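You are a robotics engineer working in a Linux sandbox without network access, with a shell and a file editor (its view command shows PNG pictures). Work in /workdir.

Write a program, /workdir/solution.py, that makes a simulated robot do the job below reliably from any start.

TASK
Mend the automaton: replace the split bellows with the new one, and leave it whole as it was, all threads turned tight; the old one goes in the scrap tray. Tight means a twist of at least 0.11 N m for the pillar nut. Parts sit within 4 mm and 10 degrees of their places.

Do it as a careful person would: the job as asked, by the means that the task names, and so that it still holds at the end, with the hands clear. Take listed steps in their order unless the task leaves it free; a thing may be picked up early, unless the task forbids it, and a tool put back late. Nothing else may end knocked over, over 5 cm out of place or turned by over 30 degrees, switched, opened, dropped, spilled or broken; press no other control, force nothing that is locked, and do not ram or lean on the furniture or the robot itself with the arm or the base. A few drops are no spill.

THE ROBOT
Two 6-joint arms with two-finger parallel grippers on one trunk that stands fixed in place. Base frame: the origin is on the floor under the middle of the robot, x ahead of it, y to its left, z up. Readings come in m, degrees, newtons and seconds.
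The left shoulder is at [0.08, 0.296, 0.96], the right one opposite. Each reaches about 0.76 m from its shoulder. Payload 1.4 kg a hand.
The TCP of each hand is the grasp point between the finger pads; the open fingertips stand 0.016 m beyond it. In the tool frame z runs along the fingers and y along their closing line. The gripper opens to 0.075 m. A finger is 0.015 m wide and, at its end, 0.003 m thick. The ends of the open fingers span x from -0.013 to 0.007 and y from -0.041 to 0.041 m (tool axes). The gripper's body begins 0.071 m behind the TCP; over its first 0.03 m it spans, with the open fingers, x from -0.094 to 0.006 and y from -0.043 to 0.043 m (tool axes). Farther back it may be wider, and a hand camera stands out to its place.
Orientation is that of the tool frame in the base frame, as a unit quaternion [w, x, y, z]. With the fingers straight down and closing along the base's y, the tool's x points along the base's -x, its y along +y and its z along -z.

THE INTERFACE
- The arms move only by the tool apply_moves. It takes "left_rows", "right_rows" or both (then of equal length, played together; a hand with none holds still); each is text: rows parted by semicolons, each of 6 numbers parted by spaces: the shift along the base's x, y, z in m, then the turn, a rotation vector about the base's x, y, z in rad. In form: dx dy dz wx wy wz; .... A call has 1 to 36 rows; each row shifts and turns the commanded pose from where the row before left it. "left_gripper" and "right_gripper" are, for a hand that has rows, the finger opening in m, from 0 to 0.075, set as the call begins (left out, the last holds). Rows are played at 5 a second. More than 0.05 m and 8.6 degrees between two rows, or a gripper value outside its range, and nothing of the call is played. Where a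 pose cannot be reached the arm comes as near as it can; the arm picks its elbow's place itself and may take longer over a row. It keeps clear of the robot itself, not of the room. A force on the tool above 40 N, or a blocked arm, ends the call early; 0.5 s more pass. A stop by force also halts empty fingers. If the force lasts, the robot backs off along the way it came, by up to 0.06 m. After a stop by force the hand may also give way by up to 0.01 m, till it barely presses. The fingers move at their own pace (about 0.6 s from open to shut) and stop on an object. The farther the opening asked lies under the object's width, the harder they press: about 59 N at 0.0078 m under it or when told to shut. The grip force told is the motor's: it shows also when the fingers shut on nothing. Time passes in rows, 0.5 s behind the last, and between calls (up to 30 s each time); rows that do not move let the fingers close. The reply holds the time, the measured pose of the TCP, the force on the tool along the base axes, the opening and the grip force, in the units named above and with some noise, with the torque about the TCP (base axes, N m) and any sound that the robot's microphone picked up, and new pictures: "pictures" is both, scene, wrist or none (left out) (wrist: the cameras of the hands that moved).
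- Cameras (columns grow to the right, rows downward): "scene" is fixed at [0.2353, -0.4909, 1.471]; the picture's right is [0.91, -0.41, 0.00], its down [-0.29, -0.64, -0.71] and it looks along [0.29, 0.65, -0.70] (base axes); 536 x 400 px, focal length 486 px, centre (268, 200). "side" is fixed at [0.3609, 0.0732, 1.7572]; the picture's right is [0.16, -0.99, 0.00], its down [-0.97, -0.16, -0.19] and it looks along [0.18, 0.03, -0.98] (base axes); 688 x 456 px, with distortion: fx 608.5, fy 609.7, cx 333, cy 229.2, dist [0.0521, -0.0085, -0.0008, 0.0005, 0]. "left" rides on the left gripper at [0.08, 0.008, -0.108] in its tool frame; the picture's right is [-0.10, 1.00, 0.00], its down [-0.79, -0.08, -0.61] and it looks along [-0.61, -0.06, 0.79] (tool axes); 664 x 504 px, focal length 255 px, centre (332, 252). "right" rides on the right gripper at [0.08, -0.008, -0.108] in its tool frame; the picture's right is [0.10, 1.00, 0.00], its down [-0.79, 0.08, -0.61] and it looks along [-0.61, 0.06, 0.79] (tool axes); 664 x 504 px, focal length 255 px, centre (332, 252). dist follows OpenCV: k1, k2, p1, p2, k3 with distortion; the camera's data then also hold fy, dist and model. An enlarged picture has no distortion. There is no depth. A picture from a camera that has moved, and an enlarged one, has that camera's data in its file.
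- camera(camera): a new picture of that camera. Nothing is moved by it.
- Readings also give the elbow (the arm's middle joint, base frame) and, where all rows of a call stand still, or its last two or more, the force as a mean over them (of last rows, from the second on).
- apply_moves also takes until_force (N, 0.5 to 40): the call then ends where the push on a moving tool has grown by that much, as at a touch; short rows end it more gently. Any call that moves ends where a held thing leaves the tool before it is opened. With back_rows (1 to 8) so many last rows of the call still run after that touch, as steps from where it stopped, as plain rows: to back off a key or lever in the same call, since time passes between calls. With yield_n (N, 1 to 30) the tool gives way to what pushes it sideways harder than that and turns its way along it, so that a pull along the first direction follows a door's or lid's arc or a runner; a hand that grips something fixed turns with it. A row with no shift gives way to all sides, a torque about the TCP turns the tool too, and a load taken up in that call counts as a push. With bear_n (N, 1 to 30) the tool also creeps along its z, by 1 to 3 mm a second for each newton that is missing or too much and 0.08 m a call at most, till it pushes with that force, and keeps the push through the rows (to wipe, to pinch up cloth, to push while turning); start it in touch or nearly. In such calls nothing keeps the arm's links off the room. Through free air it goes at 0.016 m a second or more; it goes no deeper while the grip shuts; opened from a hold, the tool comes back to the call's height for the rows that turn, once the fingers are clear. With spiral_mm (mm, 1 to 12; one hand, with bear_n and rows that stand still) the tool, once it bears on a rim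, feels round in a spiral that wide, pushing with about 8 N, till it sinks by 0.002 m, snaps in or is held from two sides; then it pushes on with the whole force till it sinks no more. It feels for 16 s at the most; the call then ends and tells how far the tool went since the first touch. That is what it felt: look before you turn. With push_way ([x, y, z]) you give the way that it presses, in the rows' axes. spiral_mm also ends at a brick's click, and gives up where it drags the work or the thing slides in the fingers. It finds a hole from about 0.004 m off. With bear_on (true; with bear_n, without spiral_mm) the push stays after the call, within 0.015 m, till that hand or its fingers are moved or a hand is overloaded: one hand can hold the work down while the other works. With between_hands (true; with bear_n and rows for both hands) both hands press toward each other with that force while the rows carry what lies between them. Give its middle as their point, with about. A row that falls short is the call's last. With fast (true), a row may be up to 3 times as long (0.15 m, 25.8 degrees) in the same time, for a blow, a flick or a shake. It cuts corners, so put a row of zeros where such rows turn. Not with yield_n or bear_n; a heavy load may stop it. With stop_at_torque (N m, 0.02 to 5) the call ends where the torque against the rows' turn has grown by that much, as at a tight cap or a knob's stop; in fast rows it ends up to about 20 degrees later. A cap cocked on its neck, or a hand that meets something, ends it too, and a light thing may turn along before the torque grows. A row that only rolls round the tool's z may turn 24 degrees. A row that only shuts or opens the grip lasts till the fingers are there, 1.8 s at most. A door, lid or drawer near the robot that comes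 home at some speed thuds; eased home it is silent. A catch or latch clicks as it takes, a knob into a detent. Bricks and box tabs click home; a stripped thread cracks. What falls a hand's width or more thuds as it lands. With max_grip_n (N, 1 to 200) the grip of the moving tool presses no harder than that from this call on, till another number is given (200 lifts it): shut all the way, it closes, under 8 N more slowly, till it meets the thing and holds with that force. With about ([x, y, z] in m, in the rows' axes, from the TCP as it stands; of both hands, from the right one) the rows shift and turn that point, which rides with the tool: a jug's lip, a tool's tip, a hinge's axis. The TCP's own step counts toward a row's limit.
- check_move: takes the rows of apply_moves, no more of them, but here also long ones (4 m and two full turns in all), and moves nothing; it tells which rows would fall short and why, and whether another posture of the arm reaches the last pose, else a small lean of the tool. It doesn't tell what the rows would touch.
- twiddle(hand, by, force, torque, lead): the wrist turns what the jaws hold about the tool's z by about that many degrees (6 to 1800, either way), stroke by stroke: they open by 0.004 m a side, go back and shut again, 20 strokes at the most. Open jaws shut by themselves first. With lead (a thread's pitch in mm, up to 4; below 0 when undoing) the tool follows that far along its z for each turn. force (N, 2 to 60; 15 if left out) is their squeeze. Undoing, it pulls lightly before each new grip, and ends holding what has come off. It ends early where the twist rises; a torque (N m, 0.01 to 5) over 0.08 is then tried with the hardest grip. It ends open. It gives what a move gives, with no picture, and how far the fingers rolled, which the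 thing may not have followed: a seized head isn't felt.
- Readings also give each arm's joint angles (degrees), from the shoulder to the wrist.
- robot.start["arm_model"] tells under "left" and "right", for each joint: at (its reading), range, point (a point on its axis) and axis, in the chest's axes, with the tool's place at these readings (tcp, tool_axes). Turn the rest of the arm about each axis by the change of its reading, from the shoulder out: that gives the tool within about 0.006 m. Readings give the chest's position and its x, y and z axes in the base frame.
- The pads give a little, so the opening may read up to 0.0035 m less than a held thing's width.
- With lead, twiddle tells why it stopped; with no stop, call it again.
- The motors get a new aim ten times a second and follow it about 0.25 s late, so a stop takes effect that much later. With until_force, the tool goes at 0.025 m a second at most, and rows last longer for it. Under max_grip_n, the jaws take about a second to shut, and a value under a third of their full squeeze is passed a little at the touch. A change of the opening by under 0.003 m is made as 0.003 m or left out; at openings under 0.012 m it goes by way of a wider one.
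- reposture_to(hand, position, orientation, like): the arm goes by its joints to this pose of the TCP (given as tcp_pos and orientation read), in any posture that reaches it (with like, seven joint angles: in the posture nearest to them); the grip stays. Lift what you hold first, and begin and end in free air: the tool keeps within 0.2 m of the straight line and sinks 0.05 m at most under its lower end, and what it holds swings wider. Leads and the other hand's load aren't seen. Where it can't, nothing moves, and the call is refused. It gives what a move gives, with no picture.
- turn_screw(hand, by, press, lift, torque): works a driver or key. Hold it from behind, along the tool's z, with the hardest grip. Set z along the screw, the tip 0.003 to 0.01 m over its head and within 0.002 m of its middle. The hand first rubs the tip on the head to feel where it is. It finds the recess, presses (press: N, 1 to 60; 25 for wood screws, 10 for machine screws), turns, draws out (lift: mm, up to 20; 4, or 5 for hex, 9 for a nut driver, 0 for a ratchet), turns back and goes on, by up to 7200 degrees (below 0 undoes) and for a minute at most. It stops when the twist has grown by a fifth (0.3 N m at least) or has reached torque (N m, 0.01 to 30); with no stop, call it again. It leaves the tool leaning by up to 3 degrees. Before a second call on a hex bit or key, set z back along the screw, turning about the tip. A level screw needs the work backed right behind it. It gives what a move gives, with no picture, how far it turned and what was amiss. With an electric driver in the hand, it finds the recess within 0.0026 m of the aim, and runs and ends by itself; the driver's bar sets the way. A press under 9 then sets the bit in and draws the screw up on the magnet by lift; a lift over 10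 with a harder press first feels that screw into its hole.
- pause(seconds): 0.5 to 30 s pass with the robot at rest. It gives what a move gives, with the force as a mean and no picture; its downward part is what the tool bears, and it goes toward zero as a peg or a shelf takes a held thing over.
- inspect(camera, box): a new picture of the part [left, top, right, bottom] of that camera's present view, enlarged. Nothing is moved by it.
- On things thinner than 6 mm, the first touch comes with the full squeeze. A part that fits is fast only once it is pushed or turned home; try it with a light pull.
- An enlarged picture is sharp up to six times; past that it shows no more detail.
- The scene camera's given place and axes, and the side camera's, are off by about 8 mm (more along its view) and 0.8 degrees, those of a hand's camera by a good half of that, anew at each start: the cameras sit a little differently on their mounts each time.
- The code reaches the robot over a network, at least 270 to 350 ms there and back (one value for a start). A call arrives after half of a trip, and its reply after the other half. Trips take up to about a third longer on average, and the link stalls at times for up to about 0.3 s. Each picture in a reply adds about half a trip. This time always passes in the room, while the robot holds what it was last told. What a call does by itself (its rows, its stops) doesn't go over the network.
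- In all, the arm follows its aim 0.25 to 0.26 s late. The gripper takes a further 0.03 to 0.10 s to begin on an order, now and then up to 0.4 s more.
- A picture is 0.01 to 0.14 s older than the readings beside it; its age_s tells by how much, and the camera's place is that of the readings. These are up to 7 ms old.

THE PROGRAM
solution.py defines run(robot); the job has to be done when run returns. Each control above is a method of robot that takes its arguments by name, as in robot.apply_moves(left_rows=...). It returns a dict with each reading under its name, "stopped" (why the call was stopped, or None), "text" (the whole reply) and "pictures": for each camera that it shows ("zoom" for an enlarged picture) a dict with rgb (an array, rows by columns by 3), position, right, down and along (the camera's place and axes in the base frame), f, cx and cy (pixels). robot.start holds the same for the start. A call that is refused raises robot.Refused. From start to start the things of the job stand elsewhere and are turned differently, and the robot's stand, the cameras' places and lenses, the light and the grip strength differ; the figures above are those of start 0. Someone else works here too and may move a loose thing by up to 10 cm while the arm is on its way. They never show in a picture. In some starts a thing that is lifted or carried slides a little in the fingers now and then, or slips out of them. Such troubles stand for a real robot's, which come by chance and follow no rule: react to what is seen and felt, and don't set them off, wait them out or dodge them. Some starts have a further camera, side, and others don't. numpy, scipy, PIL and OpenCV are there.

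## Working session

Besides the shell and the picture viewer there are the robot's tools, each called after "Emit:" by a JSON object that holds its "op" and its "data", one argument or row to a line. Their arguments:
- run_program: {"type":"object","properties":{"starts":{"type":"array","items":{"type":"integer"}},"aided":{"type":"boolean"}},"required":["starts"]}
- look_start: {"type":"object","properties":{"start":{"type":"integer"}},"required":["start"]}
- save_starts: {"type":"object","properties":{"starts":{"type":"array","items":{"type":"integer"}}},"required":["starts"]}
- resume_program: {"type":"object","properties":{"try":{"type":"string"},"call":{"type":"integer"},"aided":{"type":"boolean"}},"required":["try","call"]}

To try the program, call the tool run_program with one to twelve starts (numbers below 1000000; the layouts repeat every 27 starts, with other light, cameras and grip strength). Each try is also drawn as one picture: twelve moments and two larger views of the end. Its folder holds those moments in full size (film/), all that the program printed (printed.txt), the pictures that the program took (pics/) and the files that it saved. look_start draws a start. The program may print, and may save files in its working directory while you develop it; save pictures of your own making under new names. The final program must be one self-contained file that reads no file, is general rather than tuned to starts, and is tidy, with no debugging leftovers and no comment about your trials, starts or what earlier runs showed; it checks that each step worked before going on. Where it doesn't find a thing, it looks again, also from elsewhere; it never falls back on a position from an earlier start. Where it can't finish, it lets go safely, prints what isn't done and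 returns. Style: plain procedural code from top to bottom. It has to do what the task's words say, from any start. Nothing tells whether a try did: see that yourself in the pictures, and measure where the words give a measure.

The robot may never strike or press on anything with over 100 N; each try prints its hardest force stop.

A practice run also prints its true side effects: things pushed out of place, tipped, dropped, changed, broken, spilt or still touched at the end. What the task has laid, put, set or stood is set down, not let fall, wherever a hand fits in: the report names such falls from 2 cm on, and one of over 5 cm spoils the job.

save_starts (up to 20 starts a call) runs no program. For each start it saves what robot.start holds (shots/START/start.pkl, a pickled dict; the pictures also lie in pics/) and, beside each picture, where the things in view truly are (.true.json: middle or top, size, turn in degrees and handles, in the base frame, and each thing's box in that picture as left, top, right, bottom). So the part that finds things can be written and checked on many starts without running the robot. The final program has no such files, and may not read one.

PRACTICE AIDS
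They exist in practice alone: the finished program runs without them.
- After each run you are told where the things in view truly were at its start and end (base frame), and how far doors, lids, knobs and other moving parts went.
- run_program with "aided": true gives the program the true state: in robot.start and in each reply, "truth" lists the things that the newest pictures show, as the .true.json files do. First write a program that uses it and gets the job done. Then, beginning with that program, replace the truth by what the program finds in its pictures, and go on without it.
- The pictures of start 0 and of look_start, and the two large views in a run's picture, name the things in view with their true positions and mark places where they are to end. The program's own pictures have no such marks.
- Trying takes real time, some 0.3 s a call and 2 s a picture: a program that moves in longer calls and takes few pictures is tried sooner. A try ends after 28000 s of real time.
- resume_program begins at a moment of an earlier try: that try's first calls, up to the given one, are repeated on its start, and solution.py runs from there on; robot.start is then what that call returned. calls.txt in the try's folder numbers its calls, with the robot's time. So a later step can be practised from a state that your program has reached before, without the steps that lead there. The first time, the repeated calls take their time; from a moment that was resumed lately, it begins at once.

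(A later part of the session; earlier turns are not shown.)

```bash
cd /workdir && cat src/a_geometry.py src/b_models.py src/d_arm.py
```

```text
"""Mend the singing-bird automaton by changing its bellows.

The left hand unscrews the two pillar nuts and lays them and the top plate, with
the finch on it, on the table. The right hand puts the split bellows in the tray.
The left hand then seats the new bellows and the plate and screws the nuts tight.

Poses are 4 x 4 matrices; lengths are in metres and angles, unless they are
rotation vectors, in degrees. Every thing is a set of convex solids whose edges
are fitted to the pictures of the hand cameras.
"""
from itertools import chain, combinations

import cv2
import numpy as np
from scipy.linalg import block_diag
from scipy.spatial import ConvexHull
from scipy.spatial.transform import Rotation


class Mishap(Exception):
    """A step did not go as it should."""


class Impasse(Exception):
    """A step has failed again and again."""


# ---------------------------------------------------------------- poses

def frame(position=(0, 0, 0), turn=(0, 0, 0)):
    pose = np.eye(4)
    pose[:3, :3] = Rotation.from_rotvec(turn).as_matrix()
    pose[:3, 3] = position
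    return pose


def from_axes(position, axes):
    return frame(position, Rotation.from_matrix(np.transpose(axes)).as_rotvec())


def upright(position, yaw=0):
    return frame(position, (0, 0, np.radians(yaw)))


def inv(pose):
    return np.linalg.inv(pose)


def apply(pose, points):
    return np.asarray(points) @ pose[:3, :3].T + pose[:3, 3]


def turn_of(pose):
    return Rotation.from_matrix(pose[:3, :3]).as_rotvec()


def yaw_of(pose):
    return np.degrees(np.arctan2(-pose[0, 1], pose[1, 1]))


def difference(start, end):
    """The shift and the turn, in base axes, that lead from one pose to another."""
    return np.r_[end[:3, 3] - start[:3, 3], turn_of(end @ inv(start))]


def changed(pose, change):
    result = frame(turn=change[3:]) @ pose
    result[:3, 3] = pose[:3, 3] + change[:3]
    return result


def between(start, end, share):
    """A pose on the way from one to another; the yaw never passes through the back."""
    first, last = [inv(upright(pose[:3, 3], yaw_of(pose))) @ pose for pose in (start, end)]
    place = (1 - share) * start[:3, 3] + share * end[:3, 3]
    yaw = (1 - share) * yaw_of(start) + share * yaw_of(end)
    return upright(place, yaw) @ changed(first, share * difference(first, last))


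def raised(pose, height):
    return frame((0, 0, height)) @ pose


def levelled(pose, pivot):
    """A pose turned upright about a point."""
    return frame(pivot, np.cross(pose[:3, 2], (0, 0, 1))) @ frame(-pivot) @ pose


def norm(vectors):
    return np.linalg.norm(vectors, axis=-1)


PINCH = frame((0, 0, .010))


def grasp(position, yaw, tilt):
    """The tool's pose that pinches at a place, with the fingers leaning out along `yaw`."""
    return upright(position, yaw) @ frame(turn=(0, np.radians(180 - tilt), 0)) @ inv(PINCH)


def swung(angle):
    """A turn about the line along which the fingers pinch, in the tool's frame."""
    return PINCH @ frame(turn=(0, np.radians(angle), 0)) @ inv(PINCH)


# ---------------------------------------------------------------- solids

def solid(points, colour):
    """A convex body. With no colour it only hides what lies behind it."""
    points = np.array(points, float)
    hull = ConvexHull(points)
    normals = hull.equations[:, :3]
    edges = np.array([(i, j, *np.delete(corners, k))
                      for i, corners in enumerate(hull.simplices)
                      for k, j in enumerate(hull.neighbors[i])
                      if j > i and normals[i] @ normals[j] < .9999])
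    planes = np.unique(hull.equations.round(7), axis=0)
    top, side = colour or np.full((2, 3), np.nan)
    return dict(planes=planes, ends=points[edges[:, 2:]], normals=normals[edges[:, :2]],
                colours=np.where(planes[:, 2:3] > .7, top, side), colour=colour)


def corners(half_x, half_y, heights, at=(0, 0)):
    return np.array([(at[0] + a * half_x, at[1] + b * half_y, z)
                     for a in (-1, 1) for b in (-1, 1) for z in heights])


def box(half_x, half_y, heights, colour, at=(0, 0)):
    return solid(corners(half_x, half_y, heights, at), colour)


def rod(radius, heights, colour, at=(0, 0)):
    return solid([(at[0] + radius * np.cos(a), at[1] + radius * np.sin(a), z)
                  for a in np.arange(32) * np.pi / 16 for z in heights], colour)


def rounded_sheet(half_x, half_y, heights, radius, colour):
    angles = np.radians([0, 30, 60, 90])
    return solid(np.vstack([corners(half_x - radius * (1 - np.cos(a)), half_y - radius * (1 - np.sin(a)), heights)
                            for a in angles]), colour)


def rounded_box(half_x, half_y, height, radius, colour):
    angles = np.radians([0, 30, 60, 90])
    ways = np.array([(np.cos(a) * np.cos(b), np.sin(a) * np.cos(b), np.sin(b))
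                     for a in angles for b in angles])
    octant = np.array([half_x, half_y, height / 2]) - radius + radius * ways
    signs = corners(1, 1, (-1, 1))
    return solid(np.vstack([octant * sign for sign in signs]) + (0, 0, height / 2), colour)


def placed(solids, pose):
    result = []
    for body in solids:
        normals = body['planes'][:, :3] @ pose[:3, :3].T
        planes = np.c_[normals, body['planes'][:, 3] - normals @ pose[:3, 3]]
        result.append(dict(body, planes=planes, ends=apply(pose, body['ends']),
                           normals=body['normals'] @ pose[:3, :3].T))
    return result


def points_of(solids):
    return np.vstack([body['ends'].reshape(-1, 3) for body in solids])


def grounded(solids, pose):
    """A pose shifted so that the solids rest on the ground, over the origin."""
    points = apply(pose, points_of(solids))
    return frame(-(points.min(0) + points.max(0) * (1, 1, 0)) / (2, 2, 1)) @ pose


def edge_points(solids, grid):
    ends = np.vstack([body['ends'] for body in solids])
    shares = np.linspace(0, 1, 25)[:, None, None]
    points = (ends[:, 0] + shares * (ends[:, 1] - ends[:, 0])).reshape(-1, 3)
    return points[np.unique(np.round(points / grid) @ (1, 1e4, 1e8), return_index=True)[1]]


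def distance_to(solids, points):
    """Roughly how far each point lies outside the nearest of the solids."""
    return np.min([(points @ body['planes'][:, :3].T + body['planes'][:, 3]).max(1)
                   for body in solids], axis=0)


# ---------------------------------------------------------------- the things

# Colours of top and side faces: log red/green, log green/blue, log brightness.
TABLE = (-.05, -.05, .3)
WOOD = ((.32, .2, -.35), (.25, .1, -.5))
BRASS = ((.35, .87, .1), (.43, 1.05, -.2))
LABEL = ((.25, .54, -.18),) * 2
STEEL = ((.15, .2, .2), (.18, .27, 0))
PINE = ((.36, .55, .4), (.38, .55, .05))
PIPE = ((.35, .87, -.1), (.5, .95, -.25))
NEW_FOLDS = ((.11, .22, .35),) * 2
OLD_FOLDS = ((.29, .26, -.85),) * 2
RIM = ((.1, .14, .6),) * 2
TIN = ((.1, .14, -.1),) * 2
BORE = ((.3, .5, -1.2), BRASS[1])
FAINT_RIM = .12  # the share of the tray's edges that mirror the table and so hardly show

# Places in the bed's frame: its origin is on the table, x away from the label.
PILLAR_Y = .062
FLOOR_Z = .024
PLATE_Z = .0606
NUT_Z = .0643
STUD_TOP_Z = .078
BOSS_Y = .012
BELLOWS_Y = -.036
FINCH_HEAD = (-.0155, BOSS_Y, .059)  # from the middle of the plate's underside
PITCH = .0008
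THREAD = .005
NUT_PINCH = (0, 0, .012)
ANY_YAW = range(0, 360, 15)
LOW_TILTS = range(-35, 41, 5)  # how far the hand can lean when it works on the table's top


def bed_solids():
    solids = [rounded_box(.055, .085, .021, .005, WOOD),
              box(.045, .075, (.021, FLOOR_Z), BRASS),
              box(.0002, .0352, (.0039, .0166), LABEL, (-.055, 0)),
              box(.0255, .0205, (FLOOR_Z, .031), None, (0, BELLOWS_Y))]
    for radius, at in ((.025, (.008, .03)), (.012, (-.011, -.002))):
        solids += [rod(radius, (FLOOR_Z, .031), None, at), rod(.007, (.031, .045), None, at),
                   rod(.0025, (.045, .06), None, at)]
    for y in (-PILLAR_Y, PILLAR_Y):
        solids += [rod(.0038, (FLOOR_Z, PLATE_Z), BRASS, (0, y)),
                   rod(.0024, (PLATE_Z, STUD_TOP_Z), STEEL, (0, y))]
    return solids


def plate_solids():
    return [box(.023, .0724, (0, .0037), BRASS),
            rod(.0101, (.0037, .0174), BRASS, (0, BOSS_Y))]


def finch_solids():
    balls = ((*FINCH_HEAD[::2], .0085), (-.003, .043, .012), (.026, .022, .003), (0, .021, .005))
    ways = np.vstack([np.eye(3), -np.eye(3), corners(1, 1, (-1, 1)) / np.sqrt(3)])
    return [solid(np.vstack([(x, BOSS_Y, z) + (radius + .002) * ways for x, z, radius in balls]), None)]


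def nut_solids():
    return [rod(.0127, (.0055, .015), BRASS), rod(.0067, (0, .0055), BRASS), rod(.0029, (-.0001, .0151), BORE)]


def bellows_solids(folds):
    return [box(.022, .017, (0, .0045), PINE), box(.0215, .0165, (.0045, .027), folds),
            box(.022, .017, (.027, .034), PINE), rod(.0032, (.034, .051), PIPE)]


def tray_solids():
    return [rounded_sheet(.066, .051, (.0205, .0215), .01, RIM),
            rounded_sheet(.0636, .0486, (.021, .0216), .0076, TIN),
            box(.06, .045, (0, .0205), (TABLE, TABLE))]


def hand_solids(gap):
    """The two fingers, the gripper's body and the camera, in the tool's frame."""
    sections = [(.0165, -.007, .0033), (-.002, -.026, .007), (-.08, -.105, .029)]
    fingers = [solid([(x, side * (gap / 2 + y), z) for z, back, thickness in sections[k:k + 2]
                      for x, y in ((.007, -.0005), (.007, thickness), (back, -.0005), (back, .6 * thickness))], None)
               for side in (-1, 1) for k in (0, 1)]
    return fingers + [box(.06, .06, (-.13, -.064), None, (-.045, 0)),
                      box(.06, .035, (-.18, -.09), None, (.06, 0))]


def round_holds(pinch, tilts):
    return [(3 * tilt, grasp(pinch, yaw, tilt)) for tilt in tilts for yaw in ANY_YAW]


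def plate_holds():
    """Holds across the plate, as near to its middle as the finch allows, the firmest first."""
    holds = []
    for rank, tilt in enumerate((0, 5, 10, -20, -25, -30, 15, 20, -15)):
        lean = np.radians(abs(tilt))
        y, yaw = (-.009 - .065 * np.tan(lean), -90) if tilt >= 0 else (.031, 90)
        holds.append((100 * rank, grasp((0, y, .0065 * np.cos(lean) + .007 * np.sin(lean) - .003), yaw, tilt)))
    return holds


def standing(solids, turns, holds=()):
    """A stance: the thing's solids, the yaws at which it looks different, its holds and its own axis."""
    return dict(solids=solids, turns=turns, holds=holds, axis=np.array([0., 0., 1.]))


def lying(solids, lean, roll, pinch, opening):
    """The stance of a thing that has fallen over; the holds that lie most along its axis cost least."""
    pose = grounded(solids, frame(turn=(0, np.radians(lean), 0)) @ upright((0, 0, 0), roll))
    solids = [solid(apply(pose, points_of([body])), body['colour']) for body in solids]
    pinch, axis = np.maximum(apply(pose, pinch), (-1, -1, .0105)), pose[:3, 2]
    fingers, points = hand_solids(opening), edge_points(solids, .002)
    spins, yaws = (ANY_YAW, (0,)) if lean == 180 else (range(-45, 46, 15), (0, 180))
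    holds = [frame(pinch, np.radians(spin) * axis) @ grasp((0, 0, 0), yaw, tilt)
             for spin in spins for yaw in yaws for tilt in LOW_TILTS]
    depths = [max(0, .0005 - apply(hold, points_of(fingers))[:, 2].min()) for hold in holds]
    holds = [raised(hold, depth) for hold, depth in zip(holds, depths) if depth < .003 and hold[2, 2] < -.7]
    holds = [(10 * np.degrees(np.arccos(-hold[:3, 2] @ axis * .999)) + 400 * abs(hold[2, 1]), hold) for hold in holds
             if distance_to(fingers, apply(inv(hold), points)).min() > 0]
    return dict(solids=solids, turns=(0,) if lean == 180 else ANY_YAW, holds=holds, axis=axis)


# Each kind of part has its stances, its grip, the height over its seat at which it meets its
# guide (entry) and comes to rest when it is let go (proud), and the yaws at which it fits.

def nut_kind():
    stances = [standing(nut_solids(), (0,), round_holds(NUT_PINCH, range(15, 36, 5)))]
    stances += [lying(nut_solids(), lean, 0, (0, 0, .0105), .032) for lean in (45, 90, 135, 180)]
    return dict(stances=stances, width=.025, opening=.032, weight=0, entry=.0137, proud=THREAD, yaws=ANY_YAW)


def plate_kind():
    stances = [standing(plate_solids(), ANY_YAW, plate_holds())]
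    return dict(stances=stances, width=.046, opening=.062, weight=3, entry=.0174, proud=0, yaws=(0,))


def bellows_kind(folds):
    stances = [standing(bellows_solids(folds), range(0, 180, 15), round_holds((0, 0, .0435), range(20, 46, 5)))]
    stances += [lying(bellows_solids(folds), 90, roll, (0, 0, .047), .022) for roll in (0, 90)]
    return dict(stances=stances, width=.0064, opening=.022, weight=0, entry=.007, proud=0, yaws=(0, 180))


def add_thing(job, name, pose, parent, stances, **traits):
    """A thing rides on its parent, another thing or a hand; with none it is on the table."""
    job['things'][name] = dict(stances[0], name=name, pose=pose, parent=parent, stances=stances, tried=[], **traits)
    return job['things'][name]


def stands(thing):
    return thing['axis'][2] == 1


def where(thing):
    return thing['pose'] if thing['parent'] is None else where(thing['parent']) @ thing['pose']


def put(thing, pose, parent=None):
    thing.update(parent=parent, pose=pose if parent is None else inv(where(parent)) @ pose)


def rides_on(thing, other):
    return thing is other or (thing['parent'] is not None and rides_on(thing['parent'], other))


def solids_of(things, view):
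    return [body for thing in things for body in placed(thing['solids'], inv(view) @ where(thing))]


def with_riders(job, thing):
    return [other for other in job['things'].values() if rides_on(other, thing)]


def all_but(job, thing):
    return [other for other in job['things'].values() if not rides_on(other, thing)]


# ---------------------------------------------------------------- the arms

JOINTS = [0, 1, 3, 4, 5, 6]
WIDE_OPEN = .075
FULL_GRIP = 200
MARKS_KEPT = 60


def new_hand(job, side):
    start = job['robot'].start
    picture = start['pictures'][side]
    hand = dict(name=side, parent=None, arm=start['arm_model'][side], chest=start['chest position'],
                lens={key: picture[key] for key in ('f', 'cx', 'cy')}, marks=[])
    take_reply(hand, start)
    hand.update(command=hand['reading'], mount=inv(camera_pose(picture)) @ hand['reading'])
    return hand


def take_reply(hand, reply):
    side = hand['name']
    w, x, y, z = reply[side + '_orientation']
    hand.update(reading=frame(reply[side + '_tcp_pos'], Rotation.from_quat([x, y, z, w]).as_rotvec()),
                joints=np.array(reply[side + '_joint angles'])[JOINTS],
                gap=reply[side + '_finger_gap'], force=np.array(reply[side + '_force']),
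                torque=np.array(reply[side + '_torque']))
    hand['pose'] = changed(hand['reading'], error_at(hand, hand['joints']))
    hand['reply'] = {k: v for k, v in reply.items() if k not in ('pictures', 'truth', 'arm_model')}  #dev


def forward(hand, joints):
    """The tool's pose at these joint angles, and its Jacobian."""
    arm, pose = hand['arm'], frame(hand['chest'])
    axes, pivots = [], []
    for i, angle in zip(JOINTS, joints):
        axis, pivot = np.array(arm['axis'][i]) / norm(arm['axis'][i]), np.array(arm['point'][i])
        axes.append(pose[:3, :3] @ axis)
        pivots.append(apply(pose, pivot))
        pose = pose @ frame(pivot, axis * np.radians(angle - arm['at'][i])) @ frame(-pivot)
    pose = pose @ from_axes(arm['tcp'], arm['tool_axes'])
    return pose, np.c_[np.cross(axes, pose[:3, 3] - np.array(pivots)), axes].T


def meets_trunk(pose):
    """Whether the gripper's body or its camera comes too near the trunk or the stand under it."""
    x, _, z = apply(pose, np.vstack([corners(.006, .043, (-.1, -.07)), (.083, 0, -.114)])).T
    return (x < np.where(z < .885, .195, .15)).any()


def inverse(hand, goal, joints):
    """Joint angles for a pose and how far they stay from their limits (below 0: out of reach)."""
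    low, high = np.array(hand['arm']['range'])[JOINTS].T
    low[2] = 16
    for _ in range(30):
        pose, jacobian = forward(hand, joints)
        miss = difference(pose, goal)
        if np.abs(miss).max() < 2e-4:
            return joints, -1 if meets_trunk(goal) else np.minimum(joints - low, high - joints).min()
        step = np.degrees(np.linalg.solve(jacobian.T @ jacobian + 1e-5 * np.eye(6), jacobian.T @ miss))
        joints = np.clip(joints + step * min(1, 20 / np.abs(step).max()), low, high)
    return joints, -1


def swing_effects(lever, shift, turn):
    """How a shift and a turn at one end of a lever show at its other end."""
    one = np.eye(3)
    return np.block([[one * shift, np.cross(one, lever).T * turn], [one * 0, one * turn]])


def posture(hand, joints):
    """How offsets of the joints, the shoulder and the tool would show at these joint angles."""
    pose, jacobian = forward(hand, joints)
    lever = pose[:3, 3] - np.add(hand['chest'], hand['arm']['point'][0])
    effects = np.c_[jacobian * .05, swing_effects(lever, .015, .025),
                    block_diag(pose[:3, :3] * .005, pose[:3, :3] * .01)]
    return dict(joints=joints, effects=effects, count=len(hand['marks']))


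def covariance(a, b):
    alike = np.exp(-.5 * np.sum(((a['joints'] - b['joints']) / (25, 25, 25, 25, 25, 50)) ** 2))
    lately = np.exp(-abs(a['count'] - b['count']) / 3)
    return a['effects'] @ b['effects'].T + np.diag(
        np.repeat([.003, .004], 3) ** 2 * alike + np.repeat([.0008, .002], 3) ** 2 * lately)


def add_mark(hand, true_pose, lever):
    """Learn how far the readings are off from one more sighting of the hand's true pose.

    `lever` leads to the hand from what it has seen: the longer, the less sure the sighting.
    """
    blur = swing_effects(lever, .0002, .002 + .04 * norm(lever))
    hand['marks'].append(dict(posture(hand, hand['joints']), noise=blur @ blur.T,
                              error=difference(hand['reading'], true_pose)))
    marks = hand['marks'][-MARKS_KEPT:]
    table = np.block([[covariance(a, b) for b in marks] for a in marks])
    hand['shares'] = np.linalg.solve(table + block_diag(*[mark['noise'] for mark in marks]),
                                     np.concatenate([mark['error'] for mark in marks]))
    hand['pose'] = changed(hand['reading'], error_at(hand, hand['joints']))


def error_at(hand, joints):
    if not hand['marks']:
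        return np.zeros(6)
    here = dict(posture(hand, joints), count=len(hand['marks']) - 1)
    return np.hstack([covariance(here, mark) for mark in hand['marks'][-MARKS_KEPT:]]) @ hand['shares']


def readings_for(hand, goals):
    """What the arm has to read at each of these true poses, and the least room at its joints."""
    joints, readings, least = hand['joints'] * (1, 1, 1, 1, 1, 0), [], np.inf
    for goal in goals:
        for _ in range(2):
            joints, room = inverse(hand, changed(goal, -error_at(hand, joints)), joints)
        readings.append(changed(goal, -error_at(hand, joints)))
        least = min(least, room)
    return readings, least


def lead_of(hand):
    """How far the command is ahead of the soft arm."""
    return difference(hand['reading'], hand['command'])


def play(job, hand, commands, gap=None, wait=0, rest=0, stride=.03, turn=7.5, **options):
    """Lead the commanded pose through these poses; True if nothing stopped the arm."""
    rows, last, lead = [np.zeros(6)] * wait, hand['command'], lead_of(hand)
    for command in commands:
        change = difference(last, command)
        count = int(np.ceil(max(norm(change[:3]) / stride, np.degrees(norm(change[3:])) / turn, .1)))
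        rows += [change / count] * count
        last = command
    rows += [np.zeros(6)] * rest
    if gap is not None:
        options[hand['name'] + '_gripper'] = float(gap)
    for first in range(0, len(rows), 36):
        options[hand['name'] + '_rows'] = ';'.join(
            ' '.join('%.6f' % value for value in row) for row in rows[first:first + 36])
        reply = job['robot'].apply_moves(**options)
        take_reply(hand, reply)
        if reply['stopped'] or 'short by' in reply['text']:
            say('STOP', reply['stopped'], [l for l in reply['text'].split('\n') if 'short by' in l])  #dev
            hand['command'] = hand['reading'] if reply['stopped'] else changed(hand['reading'], lead)
            return False
    hand['command'] = last
    return True


def travel(job, hand, *goals, **options):
    return play(job, hand, readings_for(hand, goals)[0], **options)


def nudge(job, hand, goal, share=1., **options):
    """Move the command by what the hand still lacks, which keeps up its lead on the soft arm."""
    lack = difference(hand['reading'], readings_for(hand, [goal])[0][0])
    return play(job, hand, [changed(hand['command'], share * lack)], **options)


def settle(job, hand, goal, within=.0006):
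    """Bring the empty hand to a pose by small corrections, without forcing it."""
    for _ in range(6):
        lack = difference(hand['pose'], goal)
        blocked = hand['force'][2] > 7 or norm(lead_of(hand)[:3]) > .018
        if blocked or (norm(lack[:2]) < within and abs(lack[2]) < 2 * within):
            break
        nudge(job, hand, goal, .6)
    if norm(difference(hand['pose'], goal)[:3]) > .005:
        raise Mishap(f"something is in the way of the {hand['name']} fingers")


def set_fingers(job, hand, gap, force=30):
    return play(job, hand, [], gap=gap, rest=1, max_grip_n=force)
```

```bash
cd /workdir && cat src/f_moves.py
```

```text
# ---------------------------------------------------------------- finding a way

def clearance(solids, poses, things):
    """How near some solids come to these things when they are taken to these poses."""
    points = edge_points(solids_of(things, np.eye(4)), .002)
    return min(distance_to(solids, apply(inv(pose), points)).min() for pose in poses)


def suits(job, hand, thing, pose, ease=1):
    """Whether the open hand fits at a pose by this thing, and the arm reaches it and above it.

    With an `ease` of 1 the arm has room to spare there; with 0 it just gets there.
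    """
    return (readings_for(hand, [pose, raised(pose, .03 + .03 * ease)])[1] > 1 + 4 * ease
            and clearance(hand_solids(thing['opening']), [pose], all_but(job, thing)) > .002 * ease - .001)


def from_shoulder(hand, pose):
    return pose[:3, 3] - hand['chest'] - hand['arm']['point'][0]


def bearing(hand, pose):
    """The yaw at which the fingers point straight away from the shoulder."""
    way = from_shoulder(hand, pose)
    return np.degrees(np.arctan2(way[1], way[0]))


def awkwardness(hand, pose):
    return abs((yaw_of(pose) - bearing(hand, pose) + 180) % 360 - 180)


def load_of(job, hand):
    return next((thing for thing in job['things'].values() if thing['parent'] is hand), None)


def holds(hand, thing):
    return abs(hand['gap'] - thing['width']) < .004


def check_hold(job, hand):
    thing = load_of(job, hand)
    if thing and not holds(hand, thing):
        raise Mishap(f"the {thing['name']} has slipped out of the fingers")


def load_lead(job, hand):
    """The lead that the command has to keep on the arm for the weight in the hand."""
    thing = load_of(job, hand)
    return lead_of(hand) if thing and thing['weight'] else np.zeros(6)


def within_reach(job, hand, pose):
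    """A pose, drawn in toward the shoulder or pushed away from the trunk as far as the arm needs."""
    ways = (-upright((0, 0, 0), bearing(hand, pose))[:3, 0], np.array([1, 0, 0]))
    trials = (frame(shift * way) @ pose for shift in np.arange(0, .16, .008) for way in ways)
    return next((trial for trial in trials
                 if readings_for(hand, [changed(trial, load_lead(job, hand))])[1] > 1), pose)


def carry(job, hand, *goals, **options):
    """Move through these poses, or as near to them as the arm reaches, and keep the load."""
    goals = [within_reach(job, hand, goal) for goal in goals]
    commands = [changed(reading, load_lead(job, hand)) for reading in readings_for(hand, goals)[0]]
    free = play(job, hand, commands, **options)
    check_hold(job, hand)
    if not free and norm(difference(hand['pose'], goals[-1])[:3]) > .02:
        raise Mishap(f"the {hand['name']} arm was stopped on its way")


def go(job, hand, goal, **options):
    """Move to a pose, over whatever stands in the way and no higher than that takes."""
    load = with_riders(job, hand)
    solids = hand_solids(hand['gap']) + solids_of(load, hand['pose'])
    table = where(job['things']['bed'])[2, 3]
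    for height in np.arange(.035, .18, .015):
        start, end = [raised(pose, max(0, table + height - apply(pose, points_of(solids))[:, 2].min()))
                      for pose in (hand['pose'], goal)]
        way = [within_reach(job, hand, between(start, end, share)) for share in np.linspace(0, 1, 9)]
        steps = [between(a, b, share) for a, b in zip(way, way[1:]) for share in np.linspace(0, 1, 4)]
        if clearance(solids, steps, all_but(job, hand)) > .015:
            break
    say('  go height %.3f' % height)  #dev
    carry(job, hand, between(hand['pose'], start, .5), *way, between(end, goal, .5), goal,
          stride=.015 if load else .03, rest=1, **options)


def draw_back(job, hand, height=.03):
    carry(job, hand, raised(hand['pose'], height), stride=.01, rest=1)


def park(job, hand):
    aside = grasp((.3, np.sign(hand['arm']['point'][0][1]) * .33, 1.), 0, 10)
    if norm(difference(hand['pose'], aside)[:3]) > .05:
        go(job, hand, aside)


def make_way(job, hand):
    for other in job['hands'].values():
        if other is not hand:
            park(job, other)


def lookouts(job, hand, centre, count=8):
    """Take the hand to one place after another from which it overlooks a part of the table."""
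    height = where(job['things']['bed'])[2, 3] + .22
    poses = [grasp((max(centre[0] + x, .28), centre[1] + y, height), 0, tilt)
             for x, y, tilt in ((-.09, 0, 20), (-.04, .12, 20), (-.12, .06, 0), (-.04, -.12, 20),
                                (-.12, -.06, 0), (.03, 0, 30), (0, .2, 30), (0, -.2, 30))]
    for pose in [pose for pose in poses if readings_for(hand, [pose])[1] > 3][:count]:
        go(job, hand, pose, gap=None if load_of(job, hand) else WIDE_OPEN)
        yield pose


def find_bed(job, hand):
    """Get the bed in sight: from here, from above, or wherever it has been moved."""
    bed = job['things']['bed']
    if sight_bed(job, hand, FAR):
        return
    if not any(sight_bed(job, hand, FAR) for _ in lookouts(job, hand, where(bed)[:3, 3], 3)):
        find(job, hand, bed, where(bed)[:3, 3])
        sight_bed(job, hand, FAR)


def check_finch(job, hand, plate):
    """Make sure that the finch is on the plate; its head also tells which way round a loose plate lies."""
    poses = [plate['pose'] @ upright((0, 0, 0), yaw) for yaw in ((0,) if plate['parent'] else (0, 180))]
    for _ in lookouts(job, hand, where(plate)[:3, 3]):
        sight_bed(job, hand, FAR)
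        for pose in poses:
            plate['pose'] = pose
            if sees_finch(job, hand):
                return
    raise Impasse('the finch has come off the plate')


def find(job, hand, thing, centre):
    """Search for a thing from several sides: first round a place, then round the bed and on it.

    Among the works a thing is easily mistaken, so there the search goes on till two sightings agree.
    """
    bed, sightings = job['things']['bed'], []
    for middle, reach in ((centre, .2), (where(bed)[:3, 3], .4)):
        for _ in lookouts(job, hand, middle):
            sees_bed = thing is not bed and sight_bed(job, hand, FAR)
            if spot(job, hand, thing, middle, reach):
                say('FOUND', thing['name'], mm(where(thing)), thing['axis'])  #dev
                tr(job, hand, thing)  #dev
                return
            if sees_bed and middle is not centre and len(thing['stances']) > 1 and spot_on_bed(job, hand, thing):
                say('FOUND on bed', thing['name'], mm(where(thing)), thing['axis'])  #dev
                sightings.append(apply(where(thing), points_of(thing['solids'])).mean(0))
                if any(norm(other - sightings[-1]) < .004 for other in sightings[:-1]):
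                    return
    if not sightings:
        raise Mishap(f"the {thing['name']} can't be found")


def bare_spots(job, thing, near, poses):
    """Where on the bare table a held thing has room in one of these poses; the roomy and near ones first."""
    cells, size = job['cells'], norm(job['cells'][0, 1] - job['cells'][0, 0])
    clear = distance_to(solids_of(all_but(job, thing), np.eye(4)), cells.reshape(-1, 3) + (0, 0, .003))
    bare = cv2.medianBlur(job['bare'].astype(np.uint8), 3) & (clear.reshape(cells.shape[:2]) > 0)
    room = cv2.distanceTransform(np.pad(bare[1:-1, 1:-1], 1), cv2.DIST_L2, 5) * size
    places, spots = cells[::4, ::4].reshape(-1, 3), []
    for cost, pose in poses:
        rim = apply(pose, edge_points(thing['solids'], .01))
        margins = sample(room, (rim[:, None] + places - cells[0, 0])[..., :2] / size).min(0)
        costs = cost + norm(places - near) - 5 * np.minimum(margins, .04)
        spots += [(cost, frame(place) @ pose)
                  for cost, place, margin in zip(costs, places, margins) if margin > .02]
    return [pose for _, pose in sorted(spots, key=lambda spot: spot[0])]


# ---------------------------------------------------------------- taking and placing

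def choose_hold(job, hand, thing, goals=()):
    """The hand's pose on a thing that suits its present place and one of its goals, if any; or None.

    Holds like those that were just tried in vain come last.
    """
    options = []
    for cost, hold in thing['holds']:
        changes = [difference(pose, where(thing) @ hold) for pose in thing['tried']]
        cost += 150 * sum(norm(change[:3]) < .02 and norm(change[3:]) < .5 for change in changes)
        ends = [goal @ hold for goal in goals or [where(thing)]]
        for end in sorted(ends, key=lambda pose: awkwardness(hand, pose))[:3]:
            poses = (where(thing) @ hold, end)
            options.append((cost + max(awkwardness(hand, pose) for pose in poses), hold, poses))
    for ease in (1, .5):
        for _, hold, poses in sorted(options, key=lambda option: option[0])[:400]:
            if all(suits(job, hand, thing, pose, ease) for pose in poses):
                say('HOLD', thing['name'], 'yaw %.0f tilt %.0f ease %g' % (yaw_of(poses[0]), np.degrees(np.arccos(-hold[2, 2])), ease))  #dev
                return hold
    return None


def choose_goal(job, hand, thing, goals, swings=(0,)):
    """The first of these poses to which the hand can take what it holds, with room for some swings."""
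    for ease in (1, .5, 0):
        for goal in goals[:400]:
            if all(suits(job, hand, thing, goal @ inv(thing['pose']) @ swung(angle), ease) for angle in swings):
                return goal
    raise Mishap(f"the hand can't reach a place for the {thing['name']}")


def handiest(hand, thing, goals):
    return sorted(goals, key=lambda goal: awkwardness(hand, goal @ inv(thing['pose'])))


def seats(job, thing):
    """The poses in which a part comes to rest in its place on the bed."""
    return [where(job['things']['bed']) @ thing['home'] @ upright((0, 0, thing['proud']), yaw)
            for yaw in thing['yaws']]


def reach_round(job, hand, thing, hold):
    """Bring the open fingers round a thing, looking again at each stage of the way."""
    go(job, hand, where(thing) @ raised(hold, .08), gap=thing['opening'])
    if not rides_on(thing, job['things']['bed']):
        sight_bed(job, hand, FAR[:1])
    locate(job, hand, thing, FAR)
    carry(job, hand, *[where(thing) @ raised(hold, height) for height in (.06, .025)], stride=.015, rest=1)
    locate(job, hand, thing)
    settle(job, hand, where(thing) @ raised(hold, .02), .001)
    nudge(job, hand, where(thing) @ hold, stride=.007)
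    locate(job, hand, thing)
    settle(job, hand, where(thing) @ hold)
    state(job, hand, 'round', thing)  #dev


def sink(job, hand, goal, steer=.4, lead=None):
    """Lower the hand toward a pose till it bears on something; gives the lead it had in free air."""
    if lead is None:
        lead = lead_of(hand)[2]
    while lead_of(hand)[2] > lead - .006 and hand['pose'][2, 3] > goal[2, 3] - .02:
        change = steer * difference(hand['pose'], goal)
        change[2] = -.002
        free = play(job, hand, [changed(hand['command'], change)])
        state(job, hand, 'sink')  #dev
        check_hold(job, hand)
        if not free:
            break
    return lead


def lift(job, hand, thing, hold):
    """Lift what the fingers have shut on, which is now in the middle between them."""
    if not holds(hand, thing):
        raise Mishap(f"the fingers have missed the {thing['name']}")
    start, before = hand['pose'], dict(pose=thing['pose'], parent=thing['parent'])
    thing['tried'].clear()
    put(thing, where(thing), hand)
    thing['pose'][1, 3] -= (thing['pose'] @ hold @ PINCH)[1, 3]
    for height in (.008, .016, .024, .032):
        nudge(job, hand, raised(start, height), stride=.004, rest=2)
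        state(job, hand, 'lift')  #dev
        check_hold(job, hand)
        if before['parent'] and hand['force'][2] < -5 - thing['weight']:
            travel(job, hand, start, stride=.004)
            set_fingers(job, hand, thing['opening'])
            thing.update(before, stuck=True)
            raise Mishap(f"the {thing['name']} is stuck")


def pick(job, hand, thing, goals=()):
    """Pick a thing up; the plate lies so flat on the table that the fingertips feel for it."""
    hold = choose_hold(job, hand, thing, goals)
    if hold is None:
        raise Mishap(f"the hand can't get at the {thing['name']}")
    flat = thing['parent'] is None and thing['name'] == 'plate'
    thing['tried'].append(where(thing) @ hold)
    reach_round(job, hand, thing, raised(hold, .006) if flat else hold)
    if flat:
        sink(job, hand, where(thing) @ hold)
    set_fingers(job, hand, 0, FULL_GRIP)
    state(job, hand, 'closed', thing)  #dev
    lift(job, hand, thing, hold)


def sight_load(job, hand, thing):
    """Learn how a thing lies in the fingers now, for it may have slid or swung in them."""
    before = thing['pose']
    seen = look_at(job, hand, thing, (.001, .03), (.002,), if_hidden=where(thing))
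    for angle in (0, 10, -10, 20, -20, 35, -35):
        if seen is None:
            thing['pose'] = swung(angle) @ before
            seen = look_at(job, hand, thing, (.004, .15), (.008,))
    thing['pose'] = before if seen is None else inv(hand['pose']) @ seen
    tr(job, hand, thing)  #dev
    return seen is not None


def lies_fast(job, hand, thing):
    """Whether a held thing is still in good order over the bed.

    The brass plate shows too faintly on the brass bed to be measured anew there.
    """
    if thing['name'] == 'plate':
        return look_at(job, hand, thing, (.001, .03), (.002,), if_hidden=where(thing)) is not None
    return sight_load(job, hand, thing)


def release(job, hand, thing, parent=None):
    """Take the strain out of the arm, then open the fingers."""
    play(job, hand, [raised(hand['reading'], -.001)], stride=.004)
    put(thing, where(thing), parent)
    set_fingers(job, hand, thing['opening'])
    state(job, hand, 'open', thing)  #dev


def set_down(job, hand, thing, goal):
    """Stand a thing on the table or in the tray, and draw the hand back."""
    pose = goal @ inv(thing['pose'])
    carry(job, hand, raised(pose, .018), stride=.008)
    sink(job, hand, pose)
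    release(job, hand, thing)
    put(thing, levelled(where(thing), hand['pose'][:3, 3]))
    draw_back(job, hand)


def seat(job, hand, thing):
    """Lower a held part over its guide into its place on the bed, and let go of it."""
    bed = job['things']['bed']
    if not sight_load(job, hand, thing):
        raise Mishap(f"the {thing['name']} has moved in the fingers")
    home = inv(where(bed)) @ choose_goal(job, hand, thing, handiest(hand, thing, seats(job, thing)))
    entry = thing['entry'] - thing['proud']

    def over(height):
        return raised(where(bed) @ home, height) @ inv(thing['pose'])

    def look(reaches):
        locate(job, hand, bed, reaches)
        if not lies_fast(job, hand, thing) or not suits(job, hand, thing, over(0), -.2):
            raise Mishap(f"the {thing['name']} has moved in the fingers")

    go(job, hand, over(entry + .03))
    look(FAR)
    carry(job, hand, over(entry + .025), over(entry + .01), stride=.008)
    look(NEAR)
    for height in np.linspace(.006, .003, 6):
        nudge(job, hand, over(entry + height), .7)
        check_hold(job, hand)
        locate(job, hand, bed)
        miss = difference(where(thing), where(bed) @ home)
        state(job, hand, 'aim', thing)  #dev
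        if norm(miss[:2]) + .05 * abs(miss[5]) < .0008:
            break
    lead = sink(job, hand, over(0))
    for tries in range(16):
        if hand['pose'][2, 3] < over(.003)[2, 3]:
            say('SEATED', thing['name'], 'tries', tries)  #dev
            release(job, hand, thing, bed)
            thing['pose'] = raised(thing['home'], thing['proud'])
            return draw_back(job, hand)
        sight_bed(job, hand)
        state(job, hand, 'stall', thing)  #dev
        aim = frame(.00017 * tries * np.array([np.cos(tries), np.sin(tries), 0])) @ over(0)
        change = difference(hand['pose'], aim)
        change[2] = .002 + .002 * (tries % 2)
        play(job, hand, [changed(hand['command'], change)])
        state(job, hand, 'shift', thing)  #dev
        sink(job, hand, aim, .3, lead)
    nudge(job, hand, over(entry + .025), stride=.004)
    raise Mishap(f"the {thing['name']} won't go into its place")


def sight_seated(job, hand, thing):
    """How a part lies at its place on the bed, seen from here or else from above; or None."""
    for _ in chain([hand['pose']], lookouts(job, hand, where(job['things']['bed'])[:3, 3], 3)):
        if sight_bed(job, hand):
            for spread in ((.003, .1), ASKEW):
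                seen = look_at(job, hand, thing, spread, NEAR, gate=SURE_FIT)
                tr(job, hand, thing)  #dev
                if seen is not None:
                    return seen
    return None


def lies_right(job, hand, thing):
    """Whether a part is seen to sit squarely in its place."""
    thing.update(pose=thing['home'], parent=job['things']['bed'])
    seen = sight_seated(job, hand, thing)
    if seen is None:
        raise Mishap(f"the {thing['name']} isn't seen in its place")
    miss = difference(where(thing), seen)
    if norm(miss[:3]) < .003 and norm(miss[3:]) < np.radians(5):
        return True
    put(thing, seen, job['things']['bed'])
    return False


# ---------------------------------------------------------------- the nuts

STROKES_UNSEEN = 10


def rise_of(nut):
    return nut['pose'][2, 3] - NUT_Z


def set_rise(nut, rise):
    nut['pose'] = raised(nut['home'], np.clip(rise, 0, THREAD))


def on_stud(job, thing):
    return (thing['proud'] and thing['parent'] is job['things']['bed'] and stands(thing)
            and norm((thing['pose'] - thing['home'])[:2, 3]) < .003 and rise_of(thing) < THREAD + .003)


def on_nut(nut, yaw):
    """The hold on a nut on its stud: deeper as the nut rises and leaves the fingertips room."""
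    return raised(grasp(NUT_PINCH, yaw, nut['tilt']), -.4 * rise_of(nut))


def leeway(job, hand, nut, pose):
    """How far the open hand at a nut stays from the bellows, should it sag; below 0 where it can't be."""
    if not suits(job, hand, nut, pose, .6):
        return -1
    bellows = [thing for name, thing in job['things'].items() if 'bellows' in name]
    return max(0, clearance(hand_solids(nut['opening']), [raised(pose, -.003)], bellows))


def plan_strokes(job, hand, nut):
    """Choose the tilt and the two end yaws of the strokes at a nut: wide, upright and handy.

    Where it can, the hand keeps some leeway, for an open finger would wedge between the nut and
    the bellows' pipe. It looks from the yaw nearest to the bed's front, where the finch hides least.
    """
    handy = bearing(hand, where(nut)) - yaw_of(where(nut))
    yaws = 5 * round(handy / 5) + np.arange(-75, 81, 5)
    plans = []
    for tilt in (15, 20, 25, 30, 35):
        room = [leeway(job, hand, nut, where(nut) @ grasp(NUT_PINCH, yaw, tilt)) for yaw in yaws]
        for (a, low), (b, high) in combinations(enumerate(yaws), 2):
            if 40 <= high - low <= 110 and min(room[a:b + 1]) >= 0:
                merit = 90 * np.log(high - low) - 4 * tilt - .2 * abs((low + high) / 2 - handy)
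                plans.append((min(room[a:b + 1]) > .0025, merit, tilt, low, high))
    if not plans:
        raise Mishap(f"the hand can't turn the {nut['name']}")
    *_, tilt, low, high = max(plans)
    nut.update(tilt=tilt, ends=(low, high), view=np.clip(0, low, high), step=(high - low) / 360 * PITCH)
    say('PLAN', np.round(max(plans)))  #dev


def swing(job, hand, nut, end, gap, force, twist):
    """Set the fingers, then swing the hand smoothly round the nut's axis to a yaw; True if it went freely."""
    start = yaw_of(inv(where(nut)) @ hand['pose'])
    shares = (1 - np.cos(np.linspace(0, np.pi, int(abs(end - start) / 15) + 3))) / 2
    readings, _ = readings_for(hand, [where(nut) @ on_nut(nut, yaw) for yaw in start + shares * (end - start)])
    lead = difference(readings[0], hand['command'])
    commands = [changed(reading, (1 - share) * lead) for reading, share in zip(readings, shares)]
    guard = dict(stop_at_torque=twist) if abs(end - start) > 10 else {}
    return play(job, hand, commands[1:], gap, wait=2 if gap else 4, max_grip_n=force, fast=True, turn=25, **guard)


def swing_open(job, hand, nut, yaw):
    """Take the open fingers to a yaw and centre them on the nut."""
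    if not swing(job, hand, nut, yaw, nut['opening'], 30, .2):
        raise Mishap(f"the fingers are caught by the {nut['name']}")
    settle(job, hand, where(nut) @ on_nut(nut, yaw), .001)


def measure_rise(job, hand, nut):
    """How far a nut stands above the plate, as seen between the open fingers."""
    swing_open(job, hand, nut, nut['view'])
    locate(job, hand, nut)
    seen = look_at(job, hand, nut, (.0004, .0004, .003, .01, .01, .01), (.003, .006))
    rise = rise_of(nut) + (0 if seen is None else seen[2, 3] - where(nut)[2, 3])
    say('  rise %.2f (thought %.2f)' % (rise * 1000, rise_of(nut) * 1000))  #dev
    tr(job, hand, nut)  #dev
    return rise


def begin_strokes(job, hand, nut):
    """Learn the hand's true pose along the stroke, and set the fingers round the nut."""
    set_rise(nut, rise_of(nut))
    plan_strokes(job, hand, nut)
    go(job, hand, raised(where(nut) @ on_nut(nut, nut['view']), .08), gap=nut['opening'])
    locate(job, hand, nut, FAR)
    for yaw in nut['ends']:
        go(job, hand, raised(where(nut) @ on_nut(nut, yaw), .035))
        sight_bed(job, hand)
    reach_round(job, hand, nut, on_nut(nut, nut['view']))
    for yaw in nut['ends']:
        swing_open(job, hand, nut, yaw)
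        sight_bed(job, hand)


def unscrew(job, hand, nut):
    """Turn a nut off its thread, counting the turns and watching it rise, and lift it."""
    begin_strokes(job, hand, nut)
    (start, end), rise = nut['ends'], rise_of(nut)
    for count in range(int(3 * THREAD / nut['step'])):
        if count % STROKES_UNSEEN == 0:
            rise = min(rise, measure_rise(job, hand, nut) + .001)
        swing_open(job, hand, nut, start)
        if not swing(job, hand, nut, end, 0, 30, .5) or not holds(hand, nut):
            raise Mishap(f"the {nut['name']} can't be turned")
        rise += nut['step']
        set_rise(nut, rise)
        if rise > THREAD + 1.2 * PITCH:
            set_fingers(job, hand, 0, FULL_GRIP)
            return lift(job, hand, nut, on_nut(nut, end))
    raise Mishap(f"the {nut['name']} doesn't come off")


def run_down(job, hand, nut):
    """Turn a nut down its thread till it meets the plate."""
    end, start = nut['ends']
    free = True
    for count in range(int(3 * THREAD / nut['step'])):
        if count % STROKES_UNSEEN == 0 or not free:
            set_rise(nut, measure_rise(job, hand, nut))
        if not free and rise_of(nut) < .0015:
            return set_rise(nut, 0)
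        swing_open(job, hand, nut, start)
        free = swing(job, hand, nut, end, 0, 20, .15)
        state(job, hand, 'cw', nut)  #dev
        if not holds(hand, nut):
            raise Mishap(f"the fingers have missed the {nut['name']}")
        set_rise(nut, rise_of(nut) - nut['step'])
    raise Mishap(f"the {nut['name']} doesn't run down its thread")


def tighten(job, hand, nut):
    """Turn a nut on in small steps, gripping harder if need be, till the twist is well over what counts as tight."""
    end, start = nut['ends']
    for force in (33, 40, 47, 54, 60):
        swing_open(job, hand, nut, start)
        set_fingers(job, hand, 0, force)
        twists = [0]
        for yaw in np.arange(start, end, -3)[1:]:
            travel(job, hand, where(nut) @ on_nut(nut, yaw), rest=2)
            state(job, hand, 'tight', nut)  #dev
            twists.append(hand['torque'][2])
            if holds(hand, nut) and min(twists[-2:]) > .27:
                set_fingers(job, hand, nut['opening'])
                swing_open(job, hand, nut, nut['view'])
                return draw_back(job, hand)
    raise Mishap(f"the {nut['name']} doesn't get tight")
```

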